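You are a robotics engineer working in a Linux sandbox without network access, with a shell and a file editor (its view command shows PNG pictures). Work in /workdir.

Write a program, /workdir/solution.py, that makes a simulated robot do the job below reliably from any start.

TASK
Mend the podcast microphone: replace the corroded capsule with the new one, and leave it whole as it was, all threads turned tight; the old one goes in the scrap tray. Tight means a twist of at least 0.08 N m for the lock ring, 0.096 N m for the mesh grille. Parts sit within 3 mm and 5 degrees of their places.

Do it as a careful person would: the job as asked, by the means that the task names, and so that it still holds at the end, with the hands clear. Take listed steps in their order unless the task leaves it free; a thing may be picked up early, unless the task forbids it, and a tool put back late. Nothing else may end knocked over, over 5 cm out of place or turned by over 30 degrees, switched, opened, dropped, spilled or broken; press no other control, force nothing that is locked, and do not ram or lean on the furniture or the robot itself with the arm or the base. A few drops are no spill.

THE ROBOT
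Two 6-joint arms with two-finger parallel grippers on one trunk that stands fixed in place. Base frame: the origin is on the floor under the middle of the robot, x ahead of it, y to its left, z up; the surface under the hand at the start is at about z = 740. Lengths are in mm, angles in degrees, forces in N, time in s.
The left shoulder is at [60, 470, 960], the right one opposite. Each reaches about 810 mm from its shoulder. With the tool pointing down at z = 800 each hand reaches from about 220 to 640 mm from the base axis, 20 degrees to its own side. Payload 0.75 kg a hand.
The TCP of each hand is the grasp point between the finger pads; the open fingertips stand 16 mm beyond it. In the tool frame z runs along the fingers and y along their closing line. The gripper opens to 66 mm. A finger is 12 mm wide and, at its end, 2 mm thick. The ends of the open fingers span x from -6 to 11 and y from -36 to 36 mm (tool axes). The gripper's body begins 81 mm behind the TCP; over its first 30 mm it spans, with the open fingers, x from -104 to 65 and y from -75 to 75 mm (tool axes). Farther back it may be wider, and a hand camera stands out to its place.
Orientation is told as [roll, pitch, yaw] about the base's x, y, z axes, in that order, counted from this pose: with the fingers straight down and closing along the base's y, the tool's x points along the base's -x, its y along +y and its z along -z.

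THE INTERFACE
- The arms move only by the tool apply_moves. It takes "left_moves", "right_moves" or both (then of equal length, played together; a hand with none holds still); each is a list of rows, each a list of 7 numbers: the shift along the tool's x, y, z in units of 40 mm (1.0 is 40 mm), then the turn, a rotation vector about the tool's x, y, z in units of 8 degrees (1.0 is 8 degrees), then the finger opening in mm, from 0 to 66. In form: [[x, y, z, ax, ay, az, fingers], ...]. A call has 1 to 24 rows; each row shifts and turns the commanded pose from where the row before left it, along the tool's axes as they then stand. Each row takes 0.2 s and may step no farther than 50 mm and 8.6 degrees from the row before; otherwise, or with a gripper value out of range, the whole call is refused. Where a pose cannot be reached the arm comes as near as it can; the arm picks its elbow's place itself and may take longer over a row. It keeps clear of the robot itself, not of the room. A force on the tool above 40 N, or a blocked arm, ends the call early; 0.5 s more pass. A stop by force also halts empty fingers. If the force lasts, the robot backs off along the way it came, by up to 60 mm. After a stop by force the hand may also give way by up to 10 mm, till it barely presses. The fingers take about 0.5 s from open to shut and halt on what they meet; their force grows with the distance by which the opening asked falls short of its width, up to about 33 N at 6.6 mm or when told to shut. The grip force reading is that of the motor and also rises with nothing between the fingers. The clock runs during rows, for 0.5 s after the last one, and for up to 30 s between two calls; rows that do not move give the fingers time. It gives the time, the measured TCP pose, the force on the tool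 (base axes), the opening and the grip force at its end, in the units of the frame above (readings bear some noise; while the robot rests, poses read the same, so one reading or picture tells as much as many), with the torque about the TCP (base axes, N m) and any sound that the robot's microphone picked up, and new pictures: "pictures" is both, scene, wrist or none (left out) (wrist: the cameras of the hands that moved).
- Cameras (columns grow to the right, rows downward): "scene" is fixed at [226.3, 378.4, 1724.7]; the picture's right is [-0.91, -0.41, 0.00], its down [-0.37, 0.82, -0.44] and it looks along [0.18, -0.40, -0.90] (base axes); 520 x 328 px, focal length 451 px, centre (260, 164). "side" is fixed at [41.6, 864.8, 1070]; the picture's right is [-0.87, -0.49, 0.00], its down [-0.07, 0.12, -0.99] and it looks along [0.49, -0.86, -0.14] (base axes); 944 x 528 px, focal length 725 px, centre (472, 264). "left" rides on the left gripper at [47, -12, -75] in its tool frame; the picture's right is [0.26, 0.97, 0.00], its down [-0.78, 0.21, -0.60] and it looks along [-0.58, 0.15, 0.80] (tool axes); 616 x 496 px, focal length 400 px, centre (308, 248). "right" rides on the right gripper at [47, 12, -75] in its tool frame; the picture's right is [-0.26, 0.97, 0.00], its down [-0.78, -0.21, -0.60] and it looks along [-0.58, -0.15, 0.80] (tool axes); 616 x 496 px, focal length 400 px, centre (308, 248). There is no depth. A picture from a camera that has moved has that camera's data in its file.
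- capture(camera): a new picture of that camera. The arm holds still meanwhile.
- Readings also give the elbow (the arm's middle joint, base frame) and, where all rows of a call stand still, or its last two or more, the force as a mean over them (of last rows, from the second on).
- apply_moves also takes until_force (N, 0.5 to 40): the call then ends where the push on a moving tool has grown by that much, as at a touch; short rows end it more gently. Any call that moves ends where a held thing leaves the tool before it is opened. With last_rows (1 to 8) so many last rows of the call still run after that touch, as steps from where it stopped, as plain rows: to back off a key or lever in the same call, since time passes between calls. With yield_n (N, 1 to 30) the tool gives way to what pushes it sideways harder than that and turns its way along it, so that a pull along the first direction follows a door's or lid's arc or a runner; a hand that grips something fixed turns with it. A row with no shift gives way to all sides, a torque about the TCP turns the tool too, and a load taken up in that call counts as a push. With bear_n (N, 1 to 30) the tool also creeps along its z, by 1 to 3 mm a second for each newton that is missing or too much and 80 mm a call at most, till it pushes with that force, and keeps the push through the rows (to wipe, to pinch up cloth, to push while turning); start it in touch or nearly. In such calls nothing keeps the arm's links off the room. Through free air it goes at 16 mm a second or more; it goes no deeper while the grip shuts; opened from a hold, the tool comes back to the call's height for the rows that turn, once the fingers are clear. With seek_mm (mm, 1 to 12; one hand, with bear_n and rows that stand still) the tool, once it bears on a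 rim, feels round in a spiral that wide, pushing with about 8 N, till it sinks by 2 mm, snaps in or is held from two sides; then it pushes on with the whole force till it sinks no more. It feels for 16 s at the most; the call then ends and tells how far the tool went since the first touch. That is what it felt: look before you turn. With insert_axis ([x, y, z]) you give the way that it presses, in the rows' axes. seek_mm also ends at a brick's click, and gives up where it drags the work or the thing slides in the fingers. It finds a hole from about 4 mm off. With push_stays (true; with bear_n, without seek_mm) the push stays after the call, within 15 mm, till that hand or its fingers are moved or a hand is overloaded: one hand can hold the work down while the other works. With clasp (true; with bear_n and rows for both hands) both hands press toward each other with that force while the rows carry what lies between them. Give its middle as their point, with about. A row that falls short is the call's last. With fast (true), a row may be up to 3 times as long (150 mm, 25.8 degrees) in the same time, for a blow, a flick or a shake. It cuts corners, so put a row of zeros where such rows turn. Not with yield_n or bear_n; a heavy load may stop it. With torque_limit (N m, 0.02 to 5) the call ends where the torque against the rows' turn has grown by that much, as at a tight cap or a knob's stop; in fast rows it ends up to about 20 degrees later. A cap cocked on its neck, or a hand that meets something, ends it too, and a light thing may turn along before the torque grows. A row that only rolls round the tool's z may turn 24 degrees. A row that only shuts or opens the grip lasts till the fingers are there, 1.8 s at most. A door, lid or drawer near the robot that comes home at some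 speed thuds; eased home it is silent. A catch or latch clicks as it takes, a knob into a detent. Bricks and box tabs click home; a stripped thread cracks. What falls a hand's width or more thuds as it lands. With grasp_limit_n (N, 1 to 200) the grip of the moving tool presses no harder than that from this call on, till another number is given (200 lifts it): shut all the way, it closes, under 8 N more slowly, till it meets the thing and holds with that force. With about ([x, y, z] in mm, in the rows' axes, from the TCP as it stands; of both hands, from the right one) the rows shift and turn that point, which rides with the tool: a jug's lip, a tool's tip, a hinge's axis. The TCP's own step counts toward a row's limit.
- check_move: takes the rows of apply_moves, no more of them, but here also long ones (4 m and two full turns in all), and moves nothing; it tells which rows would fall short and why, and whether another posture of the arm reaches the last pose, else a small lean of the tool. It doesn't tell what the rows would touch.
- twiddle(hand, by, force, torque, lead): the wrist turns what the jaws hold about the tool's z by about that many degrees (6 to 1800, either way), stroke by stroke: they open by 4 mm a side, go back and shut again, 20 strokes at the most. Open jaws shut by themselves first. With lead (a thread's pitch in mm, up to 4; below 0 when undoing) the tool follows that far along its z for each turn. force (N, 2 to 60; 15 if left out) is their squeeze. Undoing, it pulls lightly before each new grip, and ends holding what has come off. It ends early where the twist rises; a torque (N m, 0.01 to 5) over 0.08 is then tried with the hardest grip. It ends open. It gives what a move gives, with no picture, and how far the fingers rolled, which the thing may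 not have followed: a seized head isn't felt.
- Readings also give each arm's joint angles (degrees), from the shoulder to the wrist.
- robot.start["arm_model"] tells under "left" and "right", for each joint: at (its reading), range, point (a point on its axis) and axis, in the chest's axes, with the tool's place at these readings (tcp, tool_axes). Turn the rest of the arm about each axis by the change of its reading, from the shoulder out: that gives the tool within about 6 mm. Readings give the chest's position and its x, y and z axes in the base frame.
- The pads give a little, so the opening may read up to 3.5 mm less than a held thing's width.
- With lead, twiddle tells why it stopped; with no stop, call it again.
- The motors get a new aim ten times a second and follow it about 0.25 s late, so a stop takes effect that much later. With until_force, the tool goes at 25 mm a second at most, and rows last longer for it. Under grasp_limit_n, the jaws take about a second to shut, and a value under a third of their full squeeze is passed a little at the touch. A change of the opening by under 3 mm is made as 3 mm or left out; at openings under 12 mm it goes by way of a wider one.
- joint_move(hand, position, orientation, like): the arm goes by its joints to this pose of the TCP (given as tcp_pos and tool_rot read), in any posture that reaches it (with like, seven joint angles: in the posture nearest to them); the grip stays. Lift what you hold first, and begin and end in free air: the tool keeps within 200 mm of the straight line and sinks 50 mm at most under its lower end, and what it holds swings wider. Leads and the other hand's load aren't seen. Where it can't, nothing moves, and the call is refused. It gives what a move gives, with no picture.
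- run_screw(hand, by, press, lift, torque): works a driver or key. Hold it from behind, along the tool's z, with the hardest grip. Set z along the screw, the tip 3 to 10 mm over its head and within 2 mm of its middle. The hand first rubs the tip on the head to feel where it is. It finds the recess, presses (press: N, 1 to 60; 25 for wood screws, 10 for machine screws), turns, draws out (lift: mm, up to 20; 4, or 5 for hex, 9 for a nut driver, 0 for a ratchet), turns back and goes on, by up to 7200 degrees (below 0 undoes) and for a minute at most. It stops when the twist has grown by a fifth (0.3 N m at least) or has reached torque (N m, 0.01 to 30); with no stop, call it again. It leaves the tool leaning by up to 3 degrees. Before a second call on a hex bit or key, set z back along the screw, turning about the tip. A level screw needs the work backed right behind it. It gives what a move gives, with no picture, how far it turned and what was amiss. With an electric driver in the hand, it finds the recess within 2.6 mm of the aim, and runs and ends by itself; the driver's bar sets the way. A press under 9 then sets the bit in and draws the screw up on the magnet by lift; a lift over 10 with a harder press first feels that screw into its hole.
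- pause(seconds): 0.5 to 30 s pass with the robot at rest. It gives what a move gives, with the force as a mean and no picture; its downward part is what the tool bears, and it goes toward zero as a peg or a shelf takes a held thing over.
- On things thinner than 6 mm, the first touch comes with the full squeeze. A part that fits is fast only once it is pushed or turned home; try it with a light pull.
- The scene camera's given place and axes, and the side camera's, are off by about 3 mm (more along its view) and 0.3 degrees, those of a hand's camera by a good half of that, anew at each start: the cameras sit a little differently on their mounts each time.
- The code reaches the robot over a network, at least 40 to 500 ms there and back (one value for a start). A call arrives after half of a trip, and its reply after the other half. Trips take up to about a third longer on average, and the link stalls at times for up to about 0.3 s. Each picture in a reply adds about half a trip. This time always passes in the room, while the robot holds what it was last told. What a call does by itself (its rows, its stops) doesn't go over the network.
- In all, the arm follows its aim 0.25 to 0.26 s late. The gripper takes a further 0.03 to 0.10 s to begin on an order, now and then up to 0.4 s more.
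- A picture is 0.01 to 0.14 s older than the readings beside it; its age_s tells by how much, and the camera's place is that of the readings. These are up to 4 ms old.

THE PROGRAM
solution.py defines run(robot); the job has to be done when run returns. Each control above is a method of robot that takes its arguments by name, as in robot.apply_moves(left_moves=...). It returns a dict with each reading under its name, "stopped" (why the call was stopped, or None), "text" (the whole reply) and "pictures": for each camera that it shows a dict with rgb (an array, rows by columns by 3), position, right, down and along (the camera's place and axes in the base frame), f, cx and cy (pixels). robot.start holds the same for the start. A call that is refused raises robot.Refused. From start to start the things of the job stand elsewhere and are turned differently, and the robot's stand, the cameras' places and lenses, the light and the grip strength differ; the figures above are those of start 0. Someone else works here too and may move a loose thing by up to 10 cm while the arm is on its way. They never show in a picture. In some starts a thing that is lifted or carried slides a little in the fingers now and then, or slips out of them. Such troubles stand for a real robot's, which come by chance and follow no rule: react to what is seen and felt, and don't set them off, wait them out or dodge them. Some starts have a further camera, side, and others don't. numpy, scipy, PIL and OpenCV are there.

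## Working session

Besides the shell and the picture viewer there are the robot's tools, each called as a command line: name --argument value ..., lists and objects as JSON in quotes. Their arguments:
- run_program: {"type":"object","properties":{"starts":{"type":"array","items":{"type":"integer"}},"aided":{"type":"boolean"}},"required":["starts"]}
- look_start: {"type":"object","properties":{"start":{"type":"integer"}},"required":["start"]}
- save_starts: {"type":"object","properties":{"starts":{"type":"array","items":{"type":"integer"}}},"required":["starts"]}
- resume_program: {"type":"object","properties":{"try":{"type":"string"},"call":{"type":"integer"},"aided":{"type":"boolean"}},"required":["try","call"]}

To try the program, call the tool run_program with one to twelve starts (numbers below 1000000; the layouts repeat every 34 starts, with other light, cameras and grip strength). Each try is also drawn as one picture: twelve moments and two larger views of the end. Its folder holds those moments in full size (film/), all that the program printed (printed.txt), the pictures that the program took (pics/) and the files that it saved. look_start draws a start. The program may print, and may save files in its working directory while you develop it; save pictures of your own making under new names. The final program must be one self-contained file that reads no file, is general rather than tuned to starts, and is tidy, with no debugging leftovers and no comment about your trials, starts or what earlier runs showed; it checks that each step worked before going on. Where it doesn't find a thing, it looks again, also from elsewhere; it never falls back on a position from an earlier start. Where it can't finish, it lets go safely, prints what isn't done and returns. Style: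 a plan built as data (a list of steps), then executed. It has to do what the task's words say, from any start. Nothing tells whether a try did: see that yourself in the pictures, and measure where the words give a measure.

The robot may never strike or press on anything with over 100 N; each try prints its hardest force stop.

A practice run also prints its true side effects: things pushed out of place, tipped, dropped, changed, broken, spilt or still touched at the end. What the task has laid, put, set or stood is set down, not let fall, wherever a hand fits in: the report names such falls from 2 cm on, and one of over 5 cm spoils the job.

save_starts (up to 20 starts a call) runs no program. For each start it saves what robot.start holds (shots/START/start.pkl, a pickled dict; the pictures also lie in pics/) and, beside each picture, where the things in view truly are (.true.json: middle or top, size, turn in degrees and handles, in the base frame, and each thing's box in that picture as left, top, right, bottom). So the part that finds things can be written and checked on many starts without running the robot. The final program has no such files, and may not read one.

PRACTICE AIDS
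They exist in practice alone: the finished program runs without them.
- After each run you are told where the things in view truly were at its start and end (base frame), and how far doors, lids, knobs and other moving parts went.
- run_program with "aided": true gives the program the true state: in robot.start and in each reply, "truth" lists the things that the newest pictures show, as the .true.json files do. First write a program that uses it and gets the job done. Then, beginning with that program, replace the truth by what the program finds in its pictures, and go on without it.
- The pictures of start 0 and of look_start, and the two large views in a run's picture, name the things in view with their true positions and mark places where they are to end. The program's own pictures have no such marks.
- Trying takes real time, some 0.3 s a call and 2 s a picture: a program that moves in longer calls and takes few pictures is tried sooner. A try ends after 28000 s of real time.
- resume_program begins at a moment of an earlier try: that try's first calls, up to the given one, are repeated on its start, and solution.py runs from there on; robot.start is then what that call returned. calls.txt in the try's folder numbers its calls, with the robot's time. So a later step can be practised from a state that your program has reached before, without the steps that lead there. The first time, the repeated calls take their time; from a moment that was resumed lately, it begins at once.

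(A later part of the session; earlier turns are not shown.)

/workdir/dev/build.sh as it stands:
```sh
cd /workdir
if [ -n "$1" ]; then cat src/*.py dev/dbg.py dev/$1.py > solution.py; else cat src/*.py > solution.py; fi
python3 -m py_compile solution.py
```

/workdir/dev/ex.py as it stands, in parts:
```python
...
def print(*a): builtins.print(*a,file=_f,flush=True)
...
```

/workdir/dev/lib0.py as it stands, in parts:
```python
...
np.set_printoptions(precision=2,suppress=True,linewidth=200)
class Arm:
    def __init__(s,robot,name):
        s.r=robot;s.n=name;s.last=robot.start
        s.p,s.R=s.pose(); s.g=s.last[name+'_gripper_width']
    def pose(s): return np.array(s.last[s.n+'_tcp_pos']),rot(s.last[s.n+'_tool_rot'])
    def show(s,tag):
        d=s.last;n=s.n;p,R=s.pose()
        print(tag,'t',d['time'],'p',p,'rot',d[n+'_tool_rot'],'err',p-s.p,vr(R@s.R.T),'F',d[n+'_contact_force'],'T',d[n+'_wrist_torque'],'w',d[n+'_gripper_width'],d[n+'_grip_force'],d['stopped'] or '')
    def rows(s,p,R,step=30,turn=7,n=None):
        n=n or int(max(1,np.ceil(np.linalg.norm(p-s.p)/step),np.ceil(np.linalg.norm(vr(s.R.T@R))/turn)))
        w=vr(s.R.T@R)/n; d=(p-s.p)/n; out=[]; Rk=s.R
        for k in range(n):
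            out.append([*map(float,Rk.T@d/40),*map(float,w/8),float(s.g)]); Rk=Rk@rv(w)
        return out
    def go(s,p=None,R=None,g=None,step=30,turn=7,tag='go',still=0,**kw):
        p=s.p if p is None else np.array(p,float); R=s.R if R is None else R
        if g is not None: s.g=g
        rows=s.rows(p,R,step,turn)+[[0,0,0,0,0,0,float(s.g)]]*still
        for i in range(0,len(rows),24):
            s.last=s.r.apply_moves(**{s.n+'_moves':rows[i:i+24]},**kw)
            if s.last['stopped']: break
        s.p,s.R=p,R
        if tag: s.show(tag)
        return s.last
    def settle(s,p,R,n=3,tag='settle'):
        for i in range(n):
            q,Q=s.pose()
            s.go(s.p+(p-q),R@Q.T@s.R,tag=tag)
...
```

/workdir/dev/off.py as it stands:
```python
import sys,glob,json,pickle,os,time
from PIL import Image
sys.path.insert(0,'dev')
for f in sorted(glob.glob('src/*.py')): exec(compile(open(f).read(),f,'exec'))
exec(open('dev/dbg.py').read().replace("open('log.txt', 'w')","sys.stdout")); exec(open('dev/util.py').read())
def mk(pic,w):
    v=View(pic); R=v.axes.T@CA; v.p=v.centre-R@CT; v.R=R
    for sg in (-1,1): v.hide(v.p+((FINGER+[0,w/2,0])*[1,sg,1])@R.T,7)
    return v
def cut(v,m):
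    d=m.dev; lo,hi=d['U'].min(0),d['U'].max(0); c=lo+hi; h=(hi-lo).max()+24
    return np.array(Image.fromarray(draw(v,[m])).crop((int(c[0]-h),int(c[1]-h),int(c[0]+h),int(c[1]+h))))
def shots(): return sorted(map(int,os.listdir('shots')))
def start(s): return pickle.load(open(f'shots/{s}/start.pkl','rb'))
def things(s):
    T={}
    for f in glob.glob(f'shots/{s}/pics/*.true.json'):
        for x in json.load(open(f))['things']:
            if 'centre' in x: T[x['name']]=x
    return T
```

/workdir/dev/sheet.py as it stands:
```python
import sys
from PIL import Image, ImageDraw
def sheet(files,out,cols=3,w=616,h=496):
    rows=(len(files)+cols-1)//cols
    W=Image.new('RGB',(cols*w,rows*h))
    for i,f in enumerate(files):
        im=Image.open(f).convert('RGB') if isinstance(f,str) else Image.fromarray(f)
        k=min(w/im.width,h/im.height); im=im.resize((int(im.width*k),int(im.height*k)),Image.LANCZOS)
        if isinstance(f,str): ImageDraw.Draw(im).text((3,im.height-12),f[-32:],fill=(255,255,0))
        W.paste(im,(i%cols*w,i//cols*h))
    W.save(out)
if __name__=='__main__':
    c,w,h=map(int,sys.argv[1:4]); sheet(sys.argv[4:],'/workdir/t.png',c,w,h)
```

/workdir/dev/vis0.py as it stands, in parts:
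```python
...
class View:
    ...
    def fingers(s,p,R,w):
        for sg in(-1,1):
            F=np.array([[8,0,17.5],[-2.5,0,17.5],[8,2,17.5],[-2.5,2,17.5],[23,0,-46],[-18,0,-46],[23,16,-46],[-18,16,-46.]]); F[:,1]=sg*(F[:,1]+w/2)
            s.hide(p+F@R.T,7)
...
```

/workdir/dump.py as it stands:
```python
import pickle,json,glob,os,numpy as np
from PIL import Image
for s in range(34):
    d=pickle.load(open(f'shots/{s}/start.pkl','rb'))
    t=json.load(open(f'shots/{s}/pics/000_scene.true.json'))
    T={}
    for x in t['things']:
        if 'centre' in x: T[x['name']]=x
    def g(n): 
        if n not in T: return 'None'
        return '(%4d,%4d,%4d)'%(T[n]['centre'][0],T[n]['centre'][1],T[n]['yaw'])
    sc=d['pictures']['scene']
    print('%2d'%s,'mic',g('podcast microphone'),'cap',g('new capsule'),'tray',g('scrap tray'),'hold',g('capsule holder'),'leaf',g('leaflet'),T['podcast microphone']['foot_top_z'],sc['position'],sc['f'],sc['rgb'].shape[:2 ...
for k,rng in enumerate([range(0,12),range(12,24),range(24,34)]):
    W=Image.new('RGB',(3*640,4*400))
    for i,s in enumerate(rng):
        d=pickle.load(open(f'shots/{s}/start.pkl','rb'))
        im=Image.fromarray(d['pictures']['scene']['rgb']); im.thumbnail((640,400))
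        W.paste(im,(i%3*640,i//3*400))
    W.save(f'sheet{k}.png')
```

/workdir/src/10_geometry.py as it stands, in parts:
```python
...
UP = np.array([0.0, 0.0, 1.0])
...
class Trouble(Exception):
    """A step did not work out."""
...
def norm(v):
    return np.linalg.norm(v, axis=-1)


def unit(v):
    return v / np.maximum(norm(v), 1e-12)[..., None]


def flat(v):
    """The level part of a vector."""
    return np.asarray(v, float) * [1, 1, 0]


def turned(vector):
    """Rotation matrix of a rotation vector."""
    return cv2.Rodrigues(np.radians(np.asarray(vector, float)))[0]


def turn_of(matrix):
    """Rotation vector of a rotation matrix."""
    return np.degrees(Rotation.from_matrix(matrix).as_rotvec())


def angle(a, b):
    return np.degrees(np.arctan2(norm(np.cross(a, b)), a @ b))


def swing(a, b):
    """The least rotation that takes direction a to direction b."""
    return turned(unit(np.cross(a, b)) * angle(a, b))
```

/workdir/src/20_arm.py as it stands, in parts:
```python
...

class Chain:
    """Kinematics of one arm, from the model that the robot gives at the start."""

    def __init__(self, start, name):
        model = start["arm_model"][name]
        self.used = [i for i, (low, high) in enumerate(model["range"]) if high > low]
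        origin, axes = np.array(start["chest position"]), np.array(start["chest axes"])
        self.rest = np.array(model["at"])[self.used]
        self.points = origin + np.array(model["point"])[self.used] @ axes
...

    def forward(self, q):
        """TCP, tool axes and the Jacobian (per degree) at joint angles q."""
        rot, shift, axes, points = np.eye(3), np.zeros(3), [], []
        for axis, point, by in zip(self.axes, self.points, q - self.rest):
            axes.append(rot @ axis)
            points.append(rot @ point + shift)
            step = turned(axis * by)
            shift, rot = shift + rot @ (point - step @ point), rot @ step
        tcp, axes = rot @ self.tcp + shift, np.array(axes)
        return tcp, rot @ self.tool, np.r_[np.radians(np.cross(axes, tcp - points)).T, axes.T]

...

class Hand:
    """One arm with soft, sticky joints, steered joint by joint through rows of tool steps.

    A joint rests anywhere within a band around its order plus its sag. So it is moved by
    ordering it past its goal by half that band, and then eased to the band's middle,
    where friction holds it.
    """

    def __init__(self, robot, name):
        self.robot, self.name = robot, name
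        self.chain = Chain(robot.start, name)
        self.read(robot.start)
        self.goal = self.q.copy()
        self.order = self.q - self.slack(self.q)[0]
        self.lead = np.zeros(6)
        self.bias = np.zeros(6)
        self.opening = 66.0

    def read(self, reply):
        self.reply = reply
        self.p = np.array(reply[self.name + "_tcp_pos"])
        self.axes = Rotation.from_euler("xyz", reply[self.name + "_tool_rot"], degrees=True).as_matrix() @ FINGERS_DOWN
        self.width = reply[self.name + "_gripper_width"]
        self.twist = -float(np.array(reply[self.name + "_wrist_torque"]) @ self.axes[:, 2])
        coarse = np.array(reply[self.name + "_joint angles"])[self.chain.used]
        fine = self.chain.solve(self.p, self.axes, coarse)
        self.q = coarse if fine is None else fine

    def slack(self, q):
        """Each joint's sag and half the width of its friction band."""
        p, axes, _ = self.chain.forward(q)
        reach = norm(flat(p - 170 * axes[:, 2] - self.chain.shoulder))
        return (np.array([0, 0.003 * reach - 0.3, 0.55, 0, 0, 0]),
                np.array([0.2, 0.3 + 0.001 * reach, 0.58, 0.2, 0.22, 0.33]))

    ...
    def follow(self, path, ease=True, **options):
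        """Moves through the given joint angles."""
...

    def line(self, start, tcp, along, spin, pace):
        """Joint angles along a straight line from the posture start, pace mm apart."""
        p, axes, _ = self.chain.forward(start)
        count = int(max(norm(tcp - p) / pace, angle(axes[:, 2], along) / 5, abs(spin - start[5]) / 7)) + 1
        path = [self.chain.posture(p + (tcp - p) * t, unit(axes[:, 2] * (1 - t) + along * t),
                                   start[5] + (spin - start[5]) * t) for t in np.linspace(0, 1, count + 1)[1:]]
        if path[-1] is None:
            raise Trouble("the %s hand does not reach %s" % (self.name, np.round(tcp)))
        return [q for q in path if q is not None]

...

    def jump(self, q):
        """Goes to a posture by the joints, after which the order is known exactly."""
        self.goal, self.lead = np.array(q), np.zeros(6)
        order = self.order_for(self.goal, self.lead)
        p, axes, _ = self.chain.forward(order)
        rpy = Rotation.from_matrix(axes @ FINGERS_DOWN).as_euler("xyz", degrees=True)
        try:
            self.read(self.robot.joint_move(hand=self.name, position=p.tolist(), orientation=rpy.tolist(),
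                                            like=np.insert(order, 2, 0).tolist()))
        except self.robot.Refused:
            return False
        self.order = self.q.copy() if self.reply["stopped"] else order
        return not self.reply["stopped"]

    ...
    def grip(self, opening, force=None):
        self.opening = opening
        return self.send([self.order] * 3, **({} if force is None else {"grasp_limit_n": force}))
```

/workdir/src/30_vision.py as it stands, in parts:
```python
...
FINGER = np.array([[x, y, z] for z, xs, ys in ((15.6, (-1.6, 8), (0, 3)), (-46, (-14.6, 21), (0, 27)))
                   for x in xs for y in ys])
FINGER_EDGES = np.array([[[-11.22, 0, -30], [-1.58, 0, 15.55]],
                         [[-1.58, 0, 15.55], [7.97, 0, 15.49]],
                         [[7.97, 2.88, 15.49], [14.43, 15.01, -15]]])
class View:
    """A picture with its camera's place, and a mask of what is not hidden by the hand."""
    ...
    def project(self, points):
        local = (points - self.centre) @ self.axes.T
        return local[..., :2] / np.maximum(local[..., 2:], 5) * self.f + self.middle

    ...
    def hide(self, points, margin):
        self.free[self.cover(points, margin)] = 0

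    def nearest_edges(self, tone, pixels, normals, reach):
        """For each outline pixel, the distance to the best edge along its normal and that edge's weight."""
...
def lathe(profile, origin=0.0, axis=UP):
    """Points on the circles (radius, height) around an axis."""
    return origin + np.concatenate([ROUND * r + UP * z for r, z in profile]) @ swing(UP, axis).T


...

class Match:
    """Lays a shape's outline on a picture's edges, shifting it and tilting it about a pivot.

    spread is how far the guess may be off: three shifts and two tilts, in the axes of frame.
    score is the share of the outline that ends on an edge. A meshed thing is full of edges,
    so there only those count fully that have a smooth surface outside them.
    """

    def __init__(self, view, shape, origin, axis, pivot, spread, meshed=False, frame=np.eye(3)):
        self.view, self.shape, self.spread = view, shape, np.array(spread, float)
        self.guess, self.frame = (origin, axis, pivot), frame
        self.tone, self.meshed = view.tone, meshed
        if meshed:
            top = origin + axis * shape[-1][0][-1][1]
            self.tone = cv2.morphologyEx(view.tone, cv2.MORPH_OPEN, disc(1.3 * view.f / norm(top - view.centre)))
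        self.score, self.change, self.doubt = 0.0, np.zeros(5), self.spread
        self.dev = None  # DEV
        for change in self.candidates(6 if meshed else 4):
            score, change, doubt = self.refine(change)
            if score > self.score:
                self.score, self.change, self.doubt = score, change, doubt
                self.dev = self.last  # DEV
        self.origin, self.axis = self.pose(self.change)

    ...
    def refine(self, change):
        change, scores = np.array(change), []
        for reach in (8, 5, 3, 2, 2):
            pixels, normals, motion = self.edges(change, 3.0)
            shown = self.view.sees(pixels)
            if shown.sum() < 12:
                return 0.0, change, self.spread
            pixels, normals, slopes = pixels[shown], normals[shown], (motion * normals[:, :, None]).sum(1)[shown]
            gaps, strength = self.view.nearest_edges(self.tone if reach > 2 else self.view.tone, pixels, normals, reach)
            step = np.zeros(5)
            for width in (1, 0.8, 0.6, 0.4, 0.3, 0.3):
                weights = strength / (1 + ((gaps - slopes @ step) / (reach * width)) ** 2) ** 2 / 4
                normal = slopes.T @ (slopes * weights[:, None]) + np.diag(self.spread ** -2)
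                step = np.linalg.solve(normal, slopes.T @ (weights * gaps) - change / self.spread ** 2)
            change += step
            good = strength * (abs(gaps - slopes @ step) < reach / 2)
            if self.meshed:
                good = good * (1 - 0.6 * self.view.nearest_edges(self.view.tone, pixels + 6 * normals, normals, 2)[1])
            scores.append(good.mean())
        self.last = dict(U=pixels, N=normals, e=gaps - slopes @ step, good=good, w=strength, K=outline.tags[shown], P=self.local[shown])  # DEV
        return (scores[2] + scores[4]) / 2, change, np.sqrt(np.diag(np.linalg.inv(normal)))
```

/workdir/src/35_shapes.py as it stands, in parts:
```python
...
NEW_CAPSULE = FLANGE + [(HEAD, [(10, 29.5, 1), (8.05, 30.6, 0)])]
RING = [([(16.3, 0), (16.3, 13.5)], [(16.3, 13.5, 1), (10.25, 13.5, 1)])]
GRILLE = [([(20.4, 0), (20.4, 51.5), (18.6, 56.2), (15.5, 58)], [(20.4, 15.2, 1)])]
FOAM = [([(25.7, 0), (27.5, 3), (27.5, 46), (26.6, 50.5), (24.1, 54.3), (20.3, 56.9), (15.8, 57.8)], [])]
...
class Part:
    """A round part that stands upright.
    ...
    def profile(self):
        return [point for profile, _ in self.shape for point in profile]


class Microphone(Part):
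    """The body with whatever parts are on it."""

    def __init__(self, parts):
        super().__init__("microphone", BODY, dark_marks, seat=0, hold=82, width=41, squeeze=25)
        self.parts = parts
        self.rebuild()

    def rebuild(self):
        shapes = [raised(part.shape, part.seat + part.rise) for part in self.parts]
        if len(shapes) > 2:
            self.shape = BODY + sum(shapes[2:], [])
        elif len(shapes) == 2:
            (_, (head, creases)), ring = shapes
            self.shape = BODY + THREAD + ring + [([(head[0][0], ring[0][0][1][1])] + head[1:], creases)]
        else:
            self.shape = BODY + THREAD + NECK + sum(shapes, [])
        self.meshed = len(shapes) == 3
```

```bash
cd /workdir; cat dev/p3.py; echo ------; cat dev/p4.py; echo ------; cat dev/util.py; echo -----; python3 dump.py | head -60
```

```text
def run(robot):
    L=Hand(robot,'left'); L.opening=0; N=('micro','ring','corr')
    M=BASE+BODY+THREAD+[([(13,103),(13,113)],[]),([(9.3,115),(9.3,135)],[])]
    o=np.array([483.3,157.9,739.5]);E=turned([.55,-2,0]); D=-E.T@UP
    L.jump(L.q); L.move(o+UP*185,along=D); P=np.array([440,290,739.])
    L.move(P+UP*185,P+UP*45,along=D,spin=0); pview(L); tr(L.truth,'ring')
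    for z in (24,20,17):
        L.move(P+UP*z,along=D,pace=3); show(L,'down'); pside(L,'ring')
    L.grip(50); pview(L); L.move(P+UP*50,along=D,pace=10); pview(L); L.move(P+UP*100,along=D); pview(L); tr(L.truth,'ring')
    L.move(P+UP*185,o+UP*185,along=D); o,E=plook(L,M,o,E)
    paim(L,o+UP*137,E); o,E=plook(L,M,o,E); D=-E.T@UP; L.settle(o+UP*137-L.axes[:,0]*1.5,D)
    L.grip(0,15); show(L,'grip'); pview(L); p=L.p.copy()
    for z in (3,6,9,14,30):
        L.move(p+UP*z,along=D,pace=2,ease=False); show(L,'lift'); pside(L,*N)
    pview(L); L.move(p+UP*40+L.axes[:,0]*50,along=D); pview(L)
    Q=np.array([520,290,739.]); L.move(Q+UP*185,Q+UP*60,along=D); pview(L); L.move(Q+UP*31,along=D,pace=3); show(L,'down'); L.grip(40); pview(L); L.move(Q+UP*60,along=D,pace=10); pview(L); tr(L.truth,*N)
    L.grip(66); L.move(Q+UP*185,o+UP*185,along=D); pview(L); L.move(o+UP*140,along=D); pview(L)
    L.move(o+UP*140-L.axes[:,0]*20,along=D); pview(L); L.move(o+UP*140+L.axes[:,0]*50,along=D); pview(L); pside(L)
    C=np.array([294,-88,740.]); u=unit(flat(C-L.chain.shoulder)); A=unit(u*.2-UP)
    L.move(o+UP*185,C+UP*120-u*20,along=A); pview(L); L.move(C+UP*60-u*10,along=A); pview(L); L.move(C+UP*35-u*3,along=A,pace=10); pview(L)
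------
def run(robot):
    L=Hand(robot,'left'); L.jump(L.q); E=turned([.55,-2,0]); D=-E.T@UP; meta=[]
    L.move(L.p+[-10,30,150],along=L.axes[:,2]); L.move([330,30,940],along=D)
    for name,P,h,yaw in (('new',(294,-86),31,-60),('bare',(484,158),113,-50),('grille',(346,121),58,-90),('foam',(337,270),58,60),('ring',(440,289),14,-40),('old',(520,292),31,-60)):
        P=np.r_[P,739.]; d=np.array([np.cos(np.radians(yaw)),np.sin(np.radians(yaw)),0])
        L.move(flat(L.p)+UP*900,along=D)
        for k,(back,z) in enumerate(((50,h+30),(80,max(h-20,30)),(115,max(h-50,30)))):
            if name in('bare','old','ring'): z=max(z,60)
            T=P-d*back+UP*z; sp=L.chain.posture(T,D)[0]+yaw
            if k==0: L.move(flat(T)+UP*900,along=D,spin=sp)
            L.move(T,along=D,spin=sp,pace=15); v=pview(L); meta.append((name,P,L.truth['pictures']['left'],L.p,L.width))
    pickle.dump(meta,open('meta.pkl','wb'))
------
import json,glob,os,sys
from PIL import Image
def load(f):
    d=json.load(open(f[:-4]+'.json')); d['rgb']=np.array(Image.open(f).convert('RGB')); return d
from sheet import sheet
-----
 0 mic ( 479, 156, -60) cap ( 294, -88,-145) tray ( 502, -70, -90) hold ( 362, -40,  90) leaf None [740.0, 853.0] [ 226.3  378.4 1724.7] 450.6 (328, 520) 399.9 (496, 616) True [0.0, -0.1, 959.9]
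 1 mic ( 441, 151, -79) cap ( 579, 116,  99) tray ( 523, -47,-142) hold ( 412, -40,  90) leaf None [740.0, 853.0] [ 261.6  251.3 1686.2] 400.9 (328, 520) 399.9 (496, 616) True [0.1, 0.0, 959.9]
 2 mic ( 495, 108, -62) cap ( 313,  88,  75) tray ( 502, -70, -90) hold ( 362, -40,  90) leaf ( 730, 148, -99) [740.0, 853.0] [ 416.2   57.7 1784.1] 363.1 (328, 520) 399.9 (496, 616) True [0.1, -0.1, 960.1]
 3 mic ( 528, 119,-100) cap ( 292,-166,-122) tray ( 343,   6, 100) hold ( 362, -90,  90) leaf None [740.0, 853.0] [ -83.3  188.4 2037.7] 450.6 (328, 520) 399.9 (496, 616) True [-0.0, 0.1, 960.0]
 4 mic ( 436,  84, -51) cap ( 292,-167, 125) tray ( 446, -71,  79) hold ( 362, -90,  90) leaf None [740.0, 853.0] [ 150.9   75.9 1769. ] 394.9 (328, 520) 399.9 (496, 616) True [0.0, 0.2, 960.1]
 5 mic ( 524, 120,-134) cap ( 299,  -7, 160) tray ( 491, -82,-126) hold ( 362, -90,  90) leaf None [740.0, 853.0] [ 167.9 -161.3 1719.2] 370.8 (328, 520) 399.9 (496, 616) True [-0.2, 0.1, 960.0]
 6 mic ( 322,  33,-113) cap ( 450, -19, 128) tray ( 462,-134, 121) hold ( 362,-140,  90) leaf ( 651,  43, -87) [740.0, 853.0] [ 126.8  169.  1687. ] 447.6 (328, 520) 399.9 (496, 616) True [0.1, 0.2, 960.0]
 7 mic ( 369,  96,-101) cap ( 387, -48, -75) tray ( 402,-170, -90) hold ( 262,-140,  90) leaf ( 606, 105, -93) [740.0, 853.0] [  56.1  130.5 1685.2] 450.6 (328, 520) 399.9 (496, 616) True [-0.0, 0.1, 959.9]
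 8 mic ( 316,  -9, -71) cap ( 492,  29, -50) tray ( 481, -72,  72) hold ( 362,-140,  90) leaf ( 706,  88, -84) [740.0, 853.0] [ 240.8  -89.2 1724.9] 342.4 (328, 520) 399.9 (496, 616) True [0.1, 0.0, 960.0]
 9 mic ( 435, 195, -53) cap ( 453,  57,  41) tray ( 552, -20, -90) hold ( 412,  10,  90) leaf None [740.0, 853.0] [ 112.1  268.1 1679.1] 450.6 (328, 520) 399.9 (496, 616) True [-0.1, -0.0, 960.0]
10 mic ( 458,  79, -16) cap ( 295,-168,  24) tray ( 478,-144,  71) hold ( 362,-140,  90) leaf None [740.0, 853.0] [ 155.6   -4.8 1743.8] 399.7 (328, 520) 399.9 (496, 616) True [-0.1, -0.0, 960.0]
11 mic ( 414,  79,-106) cap ( 618,  89,-174) tray ( 552, -70, -90) hold ( 412, -40,  90) leaf None [740.0, 853.0] [ 270.7  101.  1758.7] 329.2 (328, 520) 399.9 (496, 616) True [0.1, -0.2, 960.1]
12 mic ( 401,  90,-122) cap ( 361,-161,  68) tray ( 457,-106, 177) hold ( 362, -90,  90) leaf ( 713, 111, -81) [740.0, 853.0] [ 160.5   33.2 1706.5] 429.7 (328, 520) 399.9 (496, 616) True [-0.1, 0.1, 960.2]
13 mic ( 432,  87,-143) cap ( 420, -92, -38) tray ( 502, -70, -90) hold ( 362, -40,  90) leaf None [740.0, 853.0] [  34.9  105.2 1986.6] 450.6 (328, 520) 399.9 (496, 616) True [0.0, 0.1, 959.9]
14 mic ( 453, 207, -91) cap ( 343, 126,   4) tray ( 552,  30, -90) hold ( 412,  60,  90) leaf None [740.0, 853.0] [ 209.8  237.  1738.5] 347.4 (328, 520) 399.9 (496, 616) True [0.1, -0.0, 960.0]
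15 mic ( 352,  32,-142) cap ( 394, -81,  22) tray ( 529, -51,  46) hold ( 362,-140,  90) leaf None [740.0, 853.0] [ 197.9  -28.7 1738.3] 351.1 (328, 520) 399.9 (496, 616) True [-0.0, -0.1, 959.9]
16 mic ( 477,  94,-130) cap ( 362,  72,  24) tray ( 502, -70, -90) hold ( 362, -40,  90) leaf None [740.0, 853.0] [  87.5 -157.4 2024.5] 450.6 (328, 520) 399.9 (496, 616) True [0.1, -0.0, 960.1]
17 mic ( 504,  89,-107) cap ( 346,  68,  27) tray ( 486, -65,   0) hold ( 362, -90,  90) leaf None [740.0, 853.0] [ 163.5   43.7 1707.9] 359.9 (328, 520) 399.9 (496, 616) True [-0.1, 0.1, 960.1]
18 mic ( 394,  92,-121) cap ( 280,-195,  55) tray ( 514, -85, -48) hold ( 362,-140,  90) leaf None [740.0, 853.0] [  -6.1 -228.7 2057.4] 450.6 (328, 520) 399.9 (496, 616) True [0.0, 0.0, 959.9]
19 mic ( 519, 141,-140) cap ( 397,  31,-179) tray ( 497, -62, -91) hold ( 412, -90,  90) leaf None [740.0, 853.0] [ 298.   109.4 1758.9] 332.2 (328, 520) 399.9 (496, 616) True [0.1, 0.0, 959.8]
20 mic ( 353,  63,-104) cap ( 321, -61, -46) tray ( 542,  43, -32) hold ( 412, -90,  90) leaf None [740.0, 853.0] [ 215.   253.  1721.3] 450.6 (328, 520) 399.9 (496, 616) True [-0.0, 0.1, 959.8]
21 mic ( 483, 104, -33) cap ( 382,-184, -69) tray ( 556, -63, 146) hold ( 412, -90,  90) leaf None [740.0, 853.0] [ 245.8  176.9 1746.9] 450.6 (328, 520) 399.9 (496, 616) True [0.1, -0.1, 960.0]
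22 mic ( 375,  72, -56) cap ( 497,  65, 149) tray ( 502,-120, -90) hold ( 362, -90,  90) leaf None [740.0, 853.0] [ 211.3  119.  1727.6] 362.2 (328, 520) 399.9 (496, 616) True [0.2, 0.1, 960.0]
23 mic ( 389,  91,-124) cap ( 405,-126, -72) tray ( 502, -70, -90) hold ( 362, -40,  90) leaf ( 731,  78, -90) [740.0, 853.0] [ 200.3  100.1 1710.9] 394.4 (328, 520) 399.9 (496, 616) True [0.1, 0.1, 960.0]
24 mic ( 287,  60, -63) cap ( 357,-155, 151) tray ( 441,  12, -83) hold ( 262, -90,  90) leaf ( 609,  95, -93) [740.0, 853.0] [-134.3  264.9 1994.6] 450.6 (328, 520) 399.9 (496, 616) True [0.0, 0.0, 960.0]
25 mic ( 381,  76, -66) cap ( 505, 109, -30) tray ( 552, -70, -90) hold ( 412, -40,  90) leaf None [740.0, 853.0] [ 203.6  -41.7 1729.8] 390.6 (328, 520) 399.9 (496, 616) True [0.0, 0.1, 960.0]
26 mic ( 487, 195,-113) cap ( 330,  45, -31) tray ( 507,  48,  10) hold ( 412,  60,  90) leaf None [740.0, 853.0] [ 218.1  194.  1723.6] 404.9 (328, 520) 399.9 (496, 616) True [0.1, 0.1, 960.2]
27 mic ( 424, 225, -50) cap ( 529, 178,  85) tray ( 551,  44,-131) hold ( 412,  10,  90) leaf None [740.0, 853.0] [ 174.5  246.8 1690.3] 400.3 (328, 520) 399.9 (496, 616) True [-0.1, -0.1, 960.0]
28 mic ( 401, 138, -97) cap ( 281,-146,-102) tray ( 406, -82, 103) hold ( 312, -90,  90) leaf ( 661, 123,-103) [740.0, 853.0] [ 300.8 -154.8 1752.6] 450.6 (328, 520) 399.9 (496, 616) True [-0.1, -0.0, 960.0]
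29 mic ( 562, 211, -92) cap ( 403, -47, 121) tray ( 525,  21, 167) hold ( 412,  10,  90) leaf None [740.0, 853.0] [ 260.1  256.3 1698.2] 450.6 (328, 520) 399.9 (496, 616) True [-0.0, 0.1, 960.1]
30 mic ( 481,  92, -62) cap ( 327, -14, -88) tray ( 430,-188,  24) hold ( 412, -90,  90) leaf None [740.0, 853.0] [  98.3   71.4 1764.6] 391.4 (328, 520) 399.9 (496, 616) True [-0.1, -0.2, 960.1]
31 mic ( 491, 137, -97) cap ( 348, -54,  65) tray ( 552,-120, -90) hold ( 412, -90,  90) leaf None [740.0, 853.0] [ 200.7  192.5 1773.5] 405.0 (328, 520) 399.9 (496, 616) True [-0.1, -0.1, 960.1]
32 mic ( 394, -17, -89) cap ( 265, -56,-136) tray ( 452,-170, -90) hold ( 312,-140,  90) leaf ( 658,  83, -79) [740.0, 853.0] [  -9.3  164.2 2032.7] 450.6 (328, 520) 399.9 (496, 616) True [0.0, 0.0, 960.1]
33 mic ( 475, 145, -73) cap ( 606, 139,  74) tray ( 552, -20, -90) hold ( 412,  10,  90) leaf None [740.0, 853.0] [ 255.2  165.6 1732.4] 412.5 (328, 520) 399.9 (496, 616) True [-0.1, 0.1, 959.9]
```

View /workdir/start0/pics/000_scene.png

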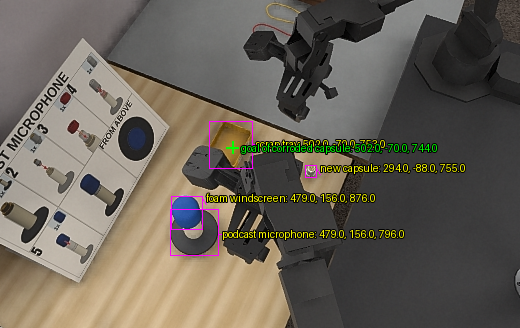

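View /workdir/start0/pics/000_left.png

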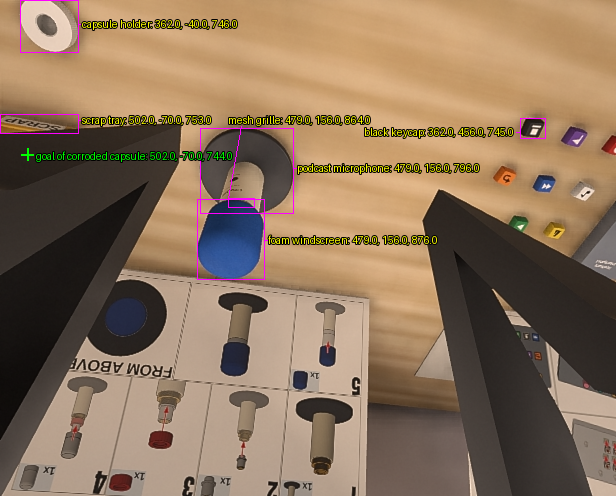

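View /workdir/start0/pics/000_side.png

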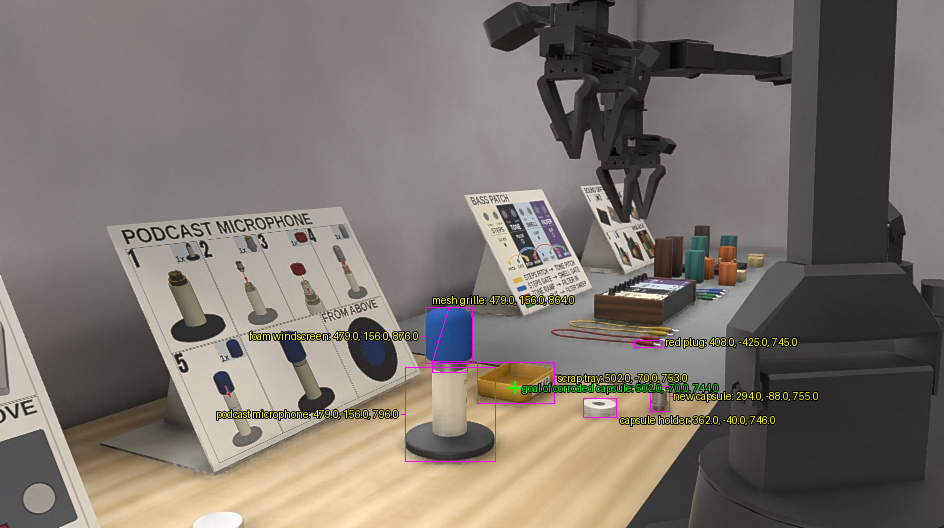

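```bash
cd /workdir; mkdir -p old; cp src/20_arm.py old/20_arm_v1.py
python3 - <<'EOF'
s=open('src/20_arm.py').read()
a=s.index('    def forward(self, q):'); b=s.index('class Hand:')
s=s[:a]+'''    def forward(self, q, point=(0, 0, 0)):
        """Place of a point of the tool, the tool's axes and the Jacobian (per degree) at joint angles q."""
        rot, shift, axes, points = np.eye(3), np.zeros(3), [], []
        for axis, pivot, by in zip(self.axes, self.points, q - self.rest):
            axes.append(rot @ axis)
            points.append(rot @ pivot + shift)
            step = turned(axis * by)
            shift, rot = shift + rot @ (pivot - step @ pivot), rot @ step
        place, axes = rot @ (self.tcp + self.tool @ point) + shift, np.array(axes)
        return place, rot @ self.tool, np.r_[np.radians(np.cross(axes, place - points)).T, axes.T]

    def solve(self, q, place, wanted, tip=None):
        """Joint angles near q that give the TCP a place and the tool the wanted axes, or None.

        With a tip (a point and a direction in the tool's axes) that point gets the place and that
        direction becomes the wanted one, while the last joint stays as it is.
        """
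        q = np.array(q, float)
        for _ in range(40):
            if tip is None:
                p, axes, jac = self.forward(q)
                miss = np.r_[place - p, turn_of(wanted @ axes.T)]
            else:
                p, axes, jac = self.forward(q, tip[0])
                axis, jac = axes @ tip[1], jac[:, :5]
                jac[3:] -= np.outer(axis, axis @ jac[3:])
                miss = np.r_[place - p, unit(np.cross(axis, wanted)) * angle(axis, wanted)]
            if abs(miss).max() < 0.005:
                return q
            step = np.linalg.solve(jac.T @ jac + 1e-4 * np.eye(jac.shape[1]), jac.T @ miss)
            q[:len(step)] += step * min(1.0, 15 / abs(step).max())
            q[2] = max(q[2], 5.0)
        return None

    def posture(self, place, lean, spin, tip, near=None):
        """Elbow-up joint angles within the joints' ranges for a tip's place and direction, or None."""
        bearing = np.degrees(np.arctan2(*(place - self.shoulder)[1::-1])) * self.axes[0, 2]
        q = self.solve(np.r_[[bearing, 30, 80, 0, 60] if near is None else near[:5], spin], place, lean, tip)
        return q if q is not None and (q >= self.low).all() and (q <= self.high).all() else None


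'''+s[b:]
s=s.replace('''class Hand:
    """One arm with soft, sticky joints, steered joint by joint through rows of tool steps.

    A joint rests anywhere within a band around its order plus its sag. So it is moved by
    ordering it past its goal by half that band, and then eased to the band's middle,
    where friction holds it.
    """
''','''class Arm:
    """One arm with soft, sticky joints, steered joint by joint through rows of tool steps.

    A joint rests anywhere within a band around its order plus its sag. So it is moved by
    ordering it past its goal by half that band, and then eased to the band's middle,
    where friction holds it.

    Moves steer the tip: the foot and the axis of the part that is held or about to be gripped,
    in the tool's true axes. skew turns the wrist as it is read into the wrist as it truly is.
    """
''')
s=s.replace("        self.opening = 66.0\n","        self.opening = 66.0\n        self.skew = np.eye(3)\n        self.tip = BARE_TIP\n")
s=s.replace("self.chain.solve(self.p, self.axes, coarse)","self.chain.solve(coarse, self.p, self.axes)")
s=s.replace('''    def slack(self, q):''','''    def error(self, spin):
        """The tool's true axes within its axes as read."""
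        roll = turned(self.chain.tool.T @ self.chain.axes[5] * spin)
        return roll.T @ self.skew @ roll

    def tip_pose(self, q):
        point, axis = self.tip @ self.error(q[5]).T
        place, axes, jac = self.chain.forward(q, point)
        return place, axes @ axis, jac

    def posture(self, place, spin, lean=UP, near=None):
        return self.chain.posture(place, lean, spin, self.tip @ self.error(spin).T, near)

    @property
    def at(self):
        return self.tip_pose(self.q)[0]

    def slack(self, q):''')
a=s.index('    def line(self'); b=s.index('    def jump(self')
s=s[:a]+'''    def line(self, start, place, spin, pace):
        """Joint angles, pace mm apart, that take the tip straight from the posture start to stand at a place."""
        p, lean, _ = self.tip_pose(start)
        count = int(max(norm(place - p) / pace, angle(lean, UP) / 5, abs(spin - start[5]) / 7)) + 1
        path, q = [start], None
        for t in np.linspace(0, 1, count + 1)[1:]:
            q = self.posture(p + (place - p) * t, start[5] + (spin - start[5]) * t, unit(lean + (UP - lean) * t), path[-1])
            path += [] if q is None else [q]
        if q is None:
            raise Trouble("the %s hand does not reach %s" % (self.name, np.round(place)))
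        return path[1:]

    def move(self, *places, spin=None, pace=35.0, **options):
        """Takes the tip through the places in straight lines."""
        path = [self.goal]
        for place in places:
            path += self.line(path[-1], np.asarray(place, float), self.goal[5] if spin is None else spin, pace)
        return self.follow(path[1:], **options)

    def settle(self, place, across=0.6, height=1.0):
        """Corrects the tip's pose till it reads right, with the wrist and shoulder alone if they can do it."""
        for _ in range(8):
            p, lean, jac = self.tip_pose(self.q)
            miss = place - p
            if norm(miss[:2]) < across and abs(miss[2]) < height and angle(lean, UP) < 0.8:
                return
            self.goal = np.r_[self.q[:5], self.goal[5]]
            joints = [3, 4] + [1] * int(abs(miss[2]) > 0.8 * height)
            q = self.goal.copy()
            q[joints] += np.linalg.lstsq(jac[:len(joints), joints], miss[:len(joints)], rcond=None)[0]
            if norm(miss) > 6 or angle(self.tip_pose(q)[1], UP) > 0.6:
                q[:5] = self.line(self.q, place, self.q[5], 50)[-1][:5]
            driven = abs(q - self.goal) > 0.06
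            self.follow([q])
            self.bias[1:3] += 0.2 * ((self.q - q).clip(-0.5, 0.5) * driven - 0.3 * self.bias)[1:3]

'''+s[b:]
s=s.replace("class Chain:","BARE_TIP = np.array([[0.0, 0, 0], [0, 0, -1]])\n\n\nclass Chain:")
open('src/20_arm.py','w').write(s)
EOF
cat > src/40_hand.py <<'EOF'
# ---------------------------------------------------------------- hands

class Hand(Arm):
    """An arm with its camera and the part that it holds."""

    def __init__(self, robot, name):
        super().__init__(robot, name)
        view = View(robot.capture(camera=name)["pictures"][name])
        self.lens = view.axes @ self.axes
        self.told_mount = self.mount = self.axes.T @ (view.centre - self.p)
        self.mounts = []
        self.lean_doubt = 3.0
        self.held = None

    @property
    def tool(self):
        return self.axes @ self.error(self.q[5])

    def look(self):
        """A picture from this hand, with the fingers masked."""
        view = View(self.robot.capture(camera=self.name)["pictures"][self.name])
        if self.width > 65 and len(self.mounts) < 5:
            self.find_mount(view)
        view.centre, view.axes = self.p + self.tool @ self.mount, self.lens @ self.tool.T
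        for side in (-1, 1):
            view.hide(self.p + (FINGER + [0, self.width / 2, 0]) * [1, side, 1] @ self.tool.T, 5)
        return view

    def find_mount(self, view):
        """Learns where the camera sits on the hand from the edges of the open fingers."""
        ends = np.concatenate([(FINGER_EDGES + [0, 33, 0]) * [1, side, 1] for side in (-1, 1)])
        ways = np.repeat(ends[:, 1] - ends[:, 0], 14, 0)
        points = np.repeat(ends[:, 0], 14, 0) + ways * np.tile(np.linspace(0.12, 0.88, 14), len(ends))[:, None]
        view.centre, view.axes = self.told_mount.copy(), self.lens
        for reach in (18, 12, 8, 5, 3, 2):
            pixels = view.project(points)
            normals = unit(view.project(points + ways / 10) - pixels)[:, ::-1] * [1, -1]
            gaps, strength = view.nearest_edges(view.tone, pixels, normals, reach)
            slopes = np.stack([((view.project(points - e / 100) - pixels) * normals).sum(1) * 100 for e in np.eye(3)], 1)
            step, _ = robust_step(slopes, gaps, strength, reach, view.centre - self.told_mount, np.full(3, 2.0))
            view.centre += step
        if (strength * (abs(gaps - slopes @ step) < 1)).mean() > 0.5:
            self.mounts.append(view.centre)
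            self.mount = np.median(self.mounts, 0)


EOF
python3 - <<'EOF'
s=open('/workdir/src/30_vision.py').read()
s=s.replace('''            step = np.zeros(5)
            for width in (1, 0.8, 0.6, 0.4, 0.3, 0.3):
                weights = strength / (1 + ((gaps - slopes @ step) / (reach * width)) ** 2) ** 2 / 4
                normal = slopes.T @ (slopes * weights[:, None]) + np.diag(self.spread ** -2)
                step = np.linalg.solve(normal, slopes.T @ (weights * gaps) - change / self.spread ** 2)
''','''            step, doubt = robust_step(slopes, gaps, strength, reach, change, self.spread)
''').replace("change, np.sqrt(np.diag(np.linalg.inv(normal)))","change, doubt")
s=s.replace('''class Match:''','''def robust_step(slopes, gaps, strength, reach, change, spread):
    """The step of some unknowns that closes most gaps to the edges, and how uncertain they remain."""
    step = np.zeros(len(spread))
    for width in (1, 0.8, 0.6, 0.4, 0.3, 0.3):
        weights = strength / (1 + ((gaps - slopes @ step) / (reach * width)) ** 2) ** 2 / 4
        normal = slopes.T @ (slopes * weights[:, None]) + np.diag(spread ** -2)
        step = np.linalg.solve(normal, slopes.T @ (weights * gaps) - change / spread ** 2)
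    return step, np.sqrt(np.diag(np.linalg.inv(normal)))


class Match:''')
open('/workdir/src/30_vision.py','w').write(s)
EOF
cat > dev/b1.py <<'EOF'
exec(open('dev/off.py').read())
class R:
    def __init__(s,d): s.start=d
    def capture(s,camera): return s.start
X=[]
for s in shots():
    for n in('left','right'):
        h=Hand(R(start(s)),n); h.look(); X.append(np.r_[h.mount*[1,1 if n=='left' else -1,1],h.mount-h.told_mount,len(h.mounts)])
X=np.array(X); print(X.mean(0),X.std(0),abs(X-X.mean(0)).max(0)); print([shots()[i//2] for i in np.where(X[:,6]==0)[0]])
h=Hand(R(start(0)),'left'); print(h.chain.low,h.chain.high)
for t in (0,10,15,20,25,30,35,40,45,50):
    a=np.array([-np.sin(np.radians(t)),0,-np.cos(np.radians(t))]); h.tip=np.array([np.array([2,0,9])-22*a,a]); o=[]
    for z in (0,60,130,190):
        r=[r for r in range(150,850,5) if h.posture(np.array([60+r*.7071,470-r*.7071,740+z]),0) is not None]; o.append((r[0],r[-1]))
    print(t,o)
EOF
time python3 dev/b1.py
```

```text
[ 47.09 -12.37 -75.91  -0.    -0.06  -0.12   0.98] [1.42 1.01 1.56 1.59 1.2  1.67 0.13] [3.68 2.68 4.42 4.67 3.   4.71 0.98]
[1, 245]
[-172. -101.   22. -172. -102. -172.] [172.  67. 175. 172. 123. 172.]
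0 [(150, 590), (150, 595), (150, 580), (150, 565)]
10 [(150, 625), (150, 630), (150, 620), (150, 600)]
15 [(150, 645), (150, 650), (150, 640), (150, 620)]
20 [(160, 660), (150, 665), (150, 655), (150, 640)]
25 [(175, 675), (155, 685), (150, 675), (150, 660)]
30 [(190, 690), (180, 700), (150, 690), (150, 680)]
35 [(200, 700), (200, 715), (150, 710), (150, 695)]
40 [(210, 715), (215, 725), (150, 725), (150, 715)]
45 [(220, 720), (235, 740), (175, 740), (150, 730)]
50 [(220, 730), (245, 750), (215, 755), (150, 745)]
real	0m17.042s
user	0m16.629s
sys	0m0.380s
```

```bash
cd /workdir; python3 - <<'EOF'
s=open('src/40_hand.py').read()
s=s.replace('''    def look(self):
        """A picture from this hand, with the fingers masked."""
''','''    def picture(self):
''').replace('''        for side in (-1, 1):
            view.hide(self.p + (FINGER + [0, self.width / 2, 0]) * [1, side, 1] @ self.tool.T, 5)
        return view
''','''        return view

    def mask(self, view):
        """Hides the fingers and what they hold."""
        for side in (-1, 1):
            view.hide(self.p + (FINGER + [0, self.width / 2, 0]) * [1, side, 1] @ self.tool.T, 5)
        if self.held:
            view.hide(lathe(self.held.profile, *self.tip_pose(self.q)[:2]), 5)
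        return view
''')
s=s.rstrip('\n')+'''

    def fit(self, view, thing, guess, spread):
        return Match(view, thing.shape, guess, UP, self.p, (spread, spread, 3, self.lean_doubt, self.lean_doubt), thing.meshed)

    def sight(self, thing, spread=4.0, view=None, level=False):
        """Corrects a thing's place from a picture. With level, its uprightness also corrects the skew."""
        view = view or self.mask(self.picture())
        match = self.fit(view, thing, thing.place, spread)
        seen(self, view, thing, match)  # DEV
        if match.score < 0.5:
            return False
        thing.place = match.origin + (match.axis - UP) * thing.height
        if level:
            fix = swing(match.axis, UP)
            thing.place = self.p + fix @ (match.origin - self.p)
            self.correct(fix)
            self.lean_doubt = 0.7
        return True

    def correct(self, fix):
        """Notes that the hand is truly turned by fix, in the base's axes, from what was thought."""
        wrist = self.chain.forward(np.r_[self.q[:5], 0])[1]
        self.skew = wrist.T @ fix @ wrist @ self.skew

    def check_hold(self, view):
        """Measures how the held part sits between the fingers."""
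        part = self.held
        match = Match(view, part.shape, *self.tip_pose(self.q)[:2], self.p + self.tool @ PAD, (2, 0.5, 3, 0.5, 2),
                      part.meshed, self.tool)
        seen(self, view, part, match, True)  # DEV
        if match.score > 0.45:
            self.tip = np.array([match.origin - self.p, match.axis]) @ self.tool
        return match.score > 0.45


'''
open('src/40_hand.py','w').write(s)
s=open('src/30_vision.py').read()
s=s.replace("FINGER_EDGES = ","PAD = np.array([3.0, 0.0, 8.0])\nFINGER_EDGES = ")
open('src/30_vision.py','w').write(s)
s=open('src/35_shapes.py').read()
s=s.replace('''class Microphone(Part):''','''    def tip(self, tilt=0.0, inset=PAD[0]):
        """Its foot and axis in the axes of a tool that grips it with that tilt, inset from the roll axis."""
        axis = turned([0, tilt, 0]) @ -UP
        return np.array([[inset, 0, PAD[2]] - axis * (self.hold - PAD[2]), axis])


class Microphone(Part):''').replace('''point in profile]


    def tip''','''point in profile]

    def tip''')
open('src/35_shapes.py','w').write(s)
EOF
cat > dev/dbg.py <<'EOF'


# ---- development only
import builtins, pickle
from PIL import Image
np.set_printoptions(precision=1, suppress=True, linewidth=220)
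_f = open('log.txt', 'w')
def log(*a): builtins.print(*[('%.2f' % x if isinstance(x, float) else '[' + ' '.join('%.1f' % y for y in x) + ']' if isinstance(x, (np.ndarray, list)) and np.ndim(x) == 1 else x) for x in a], file=_f, flush=True)
def truth(d, name):
    for x in d.get('truth', []):
        if name in x['name'] and 'centre' in x and 'holder' not in x['name']: return x
def tr(d, *names):
    X = [(n, truth(d, n)) for n in names or ('micro', 'new', 'corr', 'ring', 'grille', 'foam')]
    return 'T ' + ' | '.join('%s %g %g %g y%d t%d' % (n, *x['centre'], x.get('yaw', 0), x.get('tilt', 0)) for n, x in X if x)
def show(h, tag, *names):
    p, lean, _ = h.tip_pose(h.goal); d = h.reply
    log(tag, 't%d' % d['time'], 'at', h.at, 'miss', h.at - p, 'spin %d' % h.q[5], 'F', d[h.name + '_contact_force'], 'tw', h.twist, 'w %.1f' % h.width, d['stopped'] or '', *[l for l in d['text'].split('\n') if 'sound' in l.lower() or 'hear' in l],
        tr(h.robot.capture(camera='side' if 'side' in h.robot.start['pictures'] or SIDE else 'scene'), *names) if names else '')
SIDE = False
def draw(v, ms, k=2):
    im = cv2.resize(v.rgb, None, fx=k, fy=k, interpolation=cv2.INTER_CUBIC)
    for m in ms:
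        if m.dev:
            for u, g in zip(m.dev['U'], m.dev['good']): cv2.circle(im, tuple(((u + .5) * k - .5).round().astype(int).tolist()), 1, (0, 255, 0) if g > .4 else (255, 0, 255), -1)
    return im
def cut(v,m):
    d=m.dev; lo,hi=d['U'].min(0),d['U'].max(0); c=lo+hi; h=(hi-lo).max()+30
    return np.array(Image.fromarray(draw(v,[m])).crop((int(c[0]-h),int(c[1]-h),int(c[0]+h),int(c[1]+h))))
_n = [0]
def seen(h, v, thing, m, held=False):
    _n[0] += 1
    if held: log('  #%d hold' % _n[0], thing.name, (m.origin - h.p) @ h.tool, np.degrees(m.axis @ h.tool)[:2], 'd', m.change, 'score', float(m.score))
    else: log('  #%d see' % _n[0], thing.name, m.origin + (m.axis - UP) * thing.height, 'd', m.change, 'score', float(m.score))
    if m.dev: Image.fromarray(cut(v, m)).resize((360, 360)).save('m%03d.jpg' % _n[0], quality=90)
EOF
cat > dev/p5.py <<'EOF'
dark_marks=None
def parts():
    P=dict(foam=Part('foam',FOAM,None,107,41,53.5,10),grille=Part('grille',GRILLE,None,95,35,40,18),ring=Part('ring',RING,None,105,19,32,15),new=Part('new',NEW_CAPSULE,None,104,31,19,15))
    for n,p in dict(foam=(337,270),grille=(346,121),ring=(440,289),new=(297,-83)).items(): P[n].place=np.r_[p,738.5]
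    mic=Microphone([]); mic.place=np.array([484.8,158.9,738.4]); return P,mic
def pick(L,part,tilt,spin):
    L.tip=part.tip(tilt); h=part.height-part.hold+30
    L.move(part.place+UP*h,spin=spin); L.sight(part,6)
    L.move(part.place+UP*8,pace=10); L.sight(part,3); L.settle(part.place,1,1.5); show(L,'pre')
    L.grip(0,part.squeeze); show(L,'grip'); L.held=part
    L.move(part.place+UP*40,pace=10); L.check_hold(L.picture())
def run(robot):
    global SIDE; SIDE=True
    L=Hand(robot,'left'); L.skew=np.eye(3); L.jump(L.q); P,mic=parts(); new=P['new']
    L.tip=np.array([[0,0,0],L.axes.T@UP]); L.move(L.at+[-10,30,150]); L.tip=BARE_TIP
    u=unit(flat(mic.place-L.chain.shoulder))
    L.move(mic.place+UP*160-u*80,spin=0); L.sight(mic,8,level=True); a=mic.place-L.p; pa=L.p
    L.move(mic.place+UP*150); L.sight(mic,8,level=True); b=mic.place-L.p
    fix=swing(unit(flat(a-b)),unit(flat(L.p-pa))); L.correct(fix); log('yaw',turn_of(fix),'skew',turn_of(L.skew),'mount',L.mount,len(L.mounts))
    L.sight(mic,3,level=True)
    L.tip=new.tip(15); L.move(flat(L.at)+UP*890,new.place+UP*150); pick(L,new,15,0)
    L.move(new.place+UP*150,mic.place+UP*150,mic.place+UP*125); v=L.picture(); L.check_hold(v); L.sight(mic,2,L.mask(v))
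    L.move(mic.place+UP*116,pace=5); L.settle(mic.place+UP*116); v=L.picture(); L.check_hold(v); L.sight(mic,2,L.mask(v)); L.settle(mic.place+UP*116); show(L,'hover','micro','new')
    for z in (111,107,103,100):
        L.move(mic.place+UP*z,pace=2,ease=False); show(L,'down%d'%z,'micro','new')
    L.grip(35); L.held=None; show(L,'open','micro','new'); L.grip(66); L.move(mic.place+UP*135,pace=10)
    mic.parts=[new]; mic.rebuild(); L.sight(mic,2,level=True); show(L,'end','micro','new')
EOF
cat > dev/last.sh <<'EOF'
cd /workdir; d=${1:-$(ls -d runs/* | tail -1)}; cat $d/log.txt; tail -1 $d/calls.txt; python3 dev/sheet.py 6 240 240 $(ls $d/m*.jpg | tail -24)
EOF
sed -i '/^def cut/,+2d;/^def mk/,+3d' dev/off.py; sh dev/build.sh p5
```

```text
(no output)
```

resume_program --try "018_start0" --call 274 --aided true

```text
start 0: the program ran to its end; ended at 444 s after 41 calls; force stops 0; side effects: none; picture: runs/020_start0/film.png
truly, at the start (base frame, mm): podcast microphone middle [479.0, 156.0, 796.0], turned -60.0 degrees; new capsule middle [294.0, -88.0, 755.0], turned -145.0 degrees; foam windscreen middle [479.0, 156.0, 876.0], turned -60.0 degrees; mesh grille middle [479.0, 156.0, 864.0], turned -60.0 degrees; scrap tray top [502.0, -70.0, 744.0], turned -90.0 degrees; capsule holder middle [362.0, -40.0, 746.0], turned 90.0 degrees; scrap tray middle [502.0, -70.0, 753.0], turned -90.0 degrees; red plug middle [408.0, -425.0, 745.0], turned 90.0 degrees; black keycap middle [362.0, 456.0, 745.0], turned -84.0 degrees
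truly, at the end (base frame, mm): podcast microphone middle [484.0, 155.0, 796.0], turned -46.0 degrees; new capsule middle [484.0, 155.0, 859.0], turned -115.0 degrees; foam windscreen middle [337.0, 267.0, 769.0], turned -62.0 degrees; lock ring middle [440.0, 286.0, 747.0], turned 105.0 degrees; mesh grille middle [346.0, 118.0, 769.0], turned 43.0 degrees; corroded capsule middle [518.0, 290.0, 755.0], turned -29.0 degrees; scrap tray top [502.0, -70.0, 744.0], turned -90.0 degrees; leaflet middle [754.0, 153.0, 873.0], turned -88.0 degrees; scrap tray middle [502.0, -70.0, 753.0], turned -90.0 degrees; capsule holder middle [362.0, -40.0, 746.0], turned 90.0 degrees; red plug middle [408.0, -425.0, 745.0], turned 90.0 degrees; red plug middle [408.0, -465.0, 745.0], turned 90.0 degrees; jog wheel middle [542.0, 450.0, 748.0], turned 90.0 degrees; red patch lead middle [524.0, -445.0, 742.0]
```

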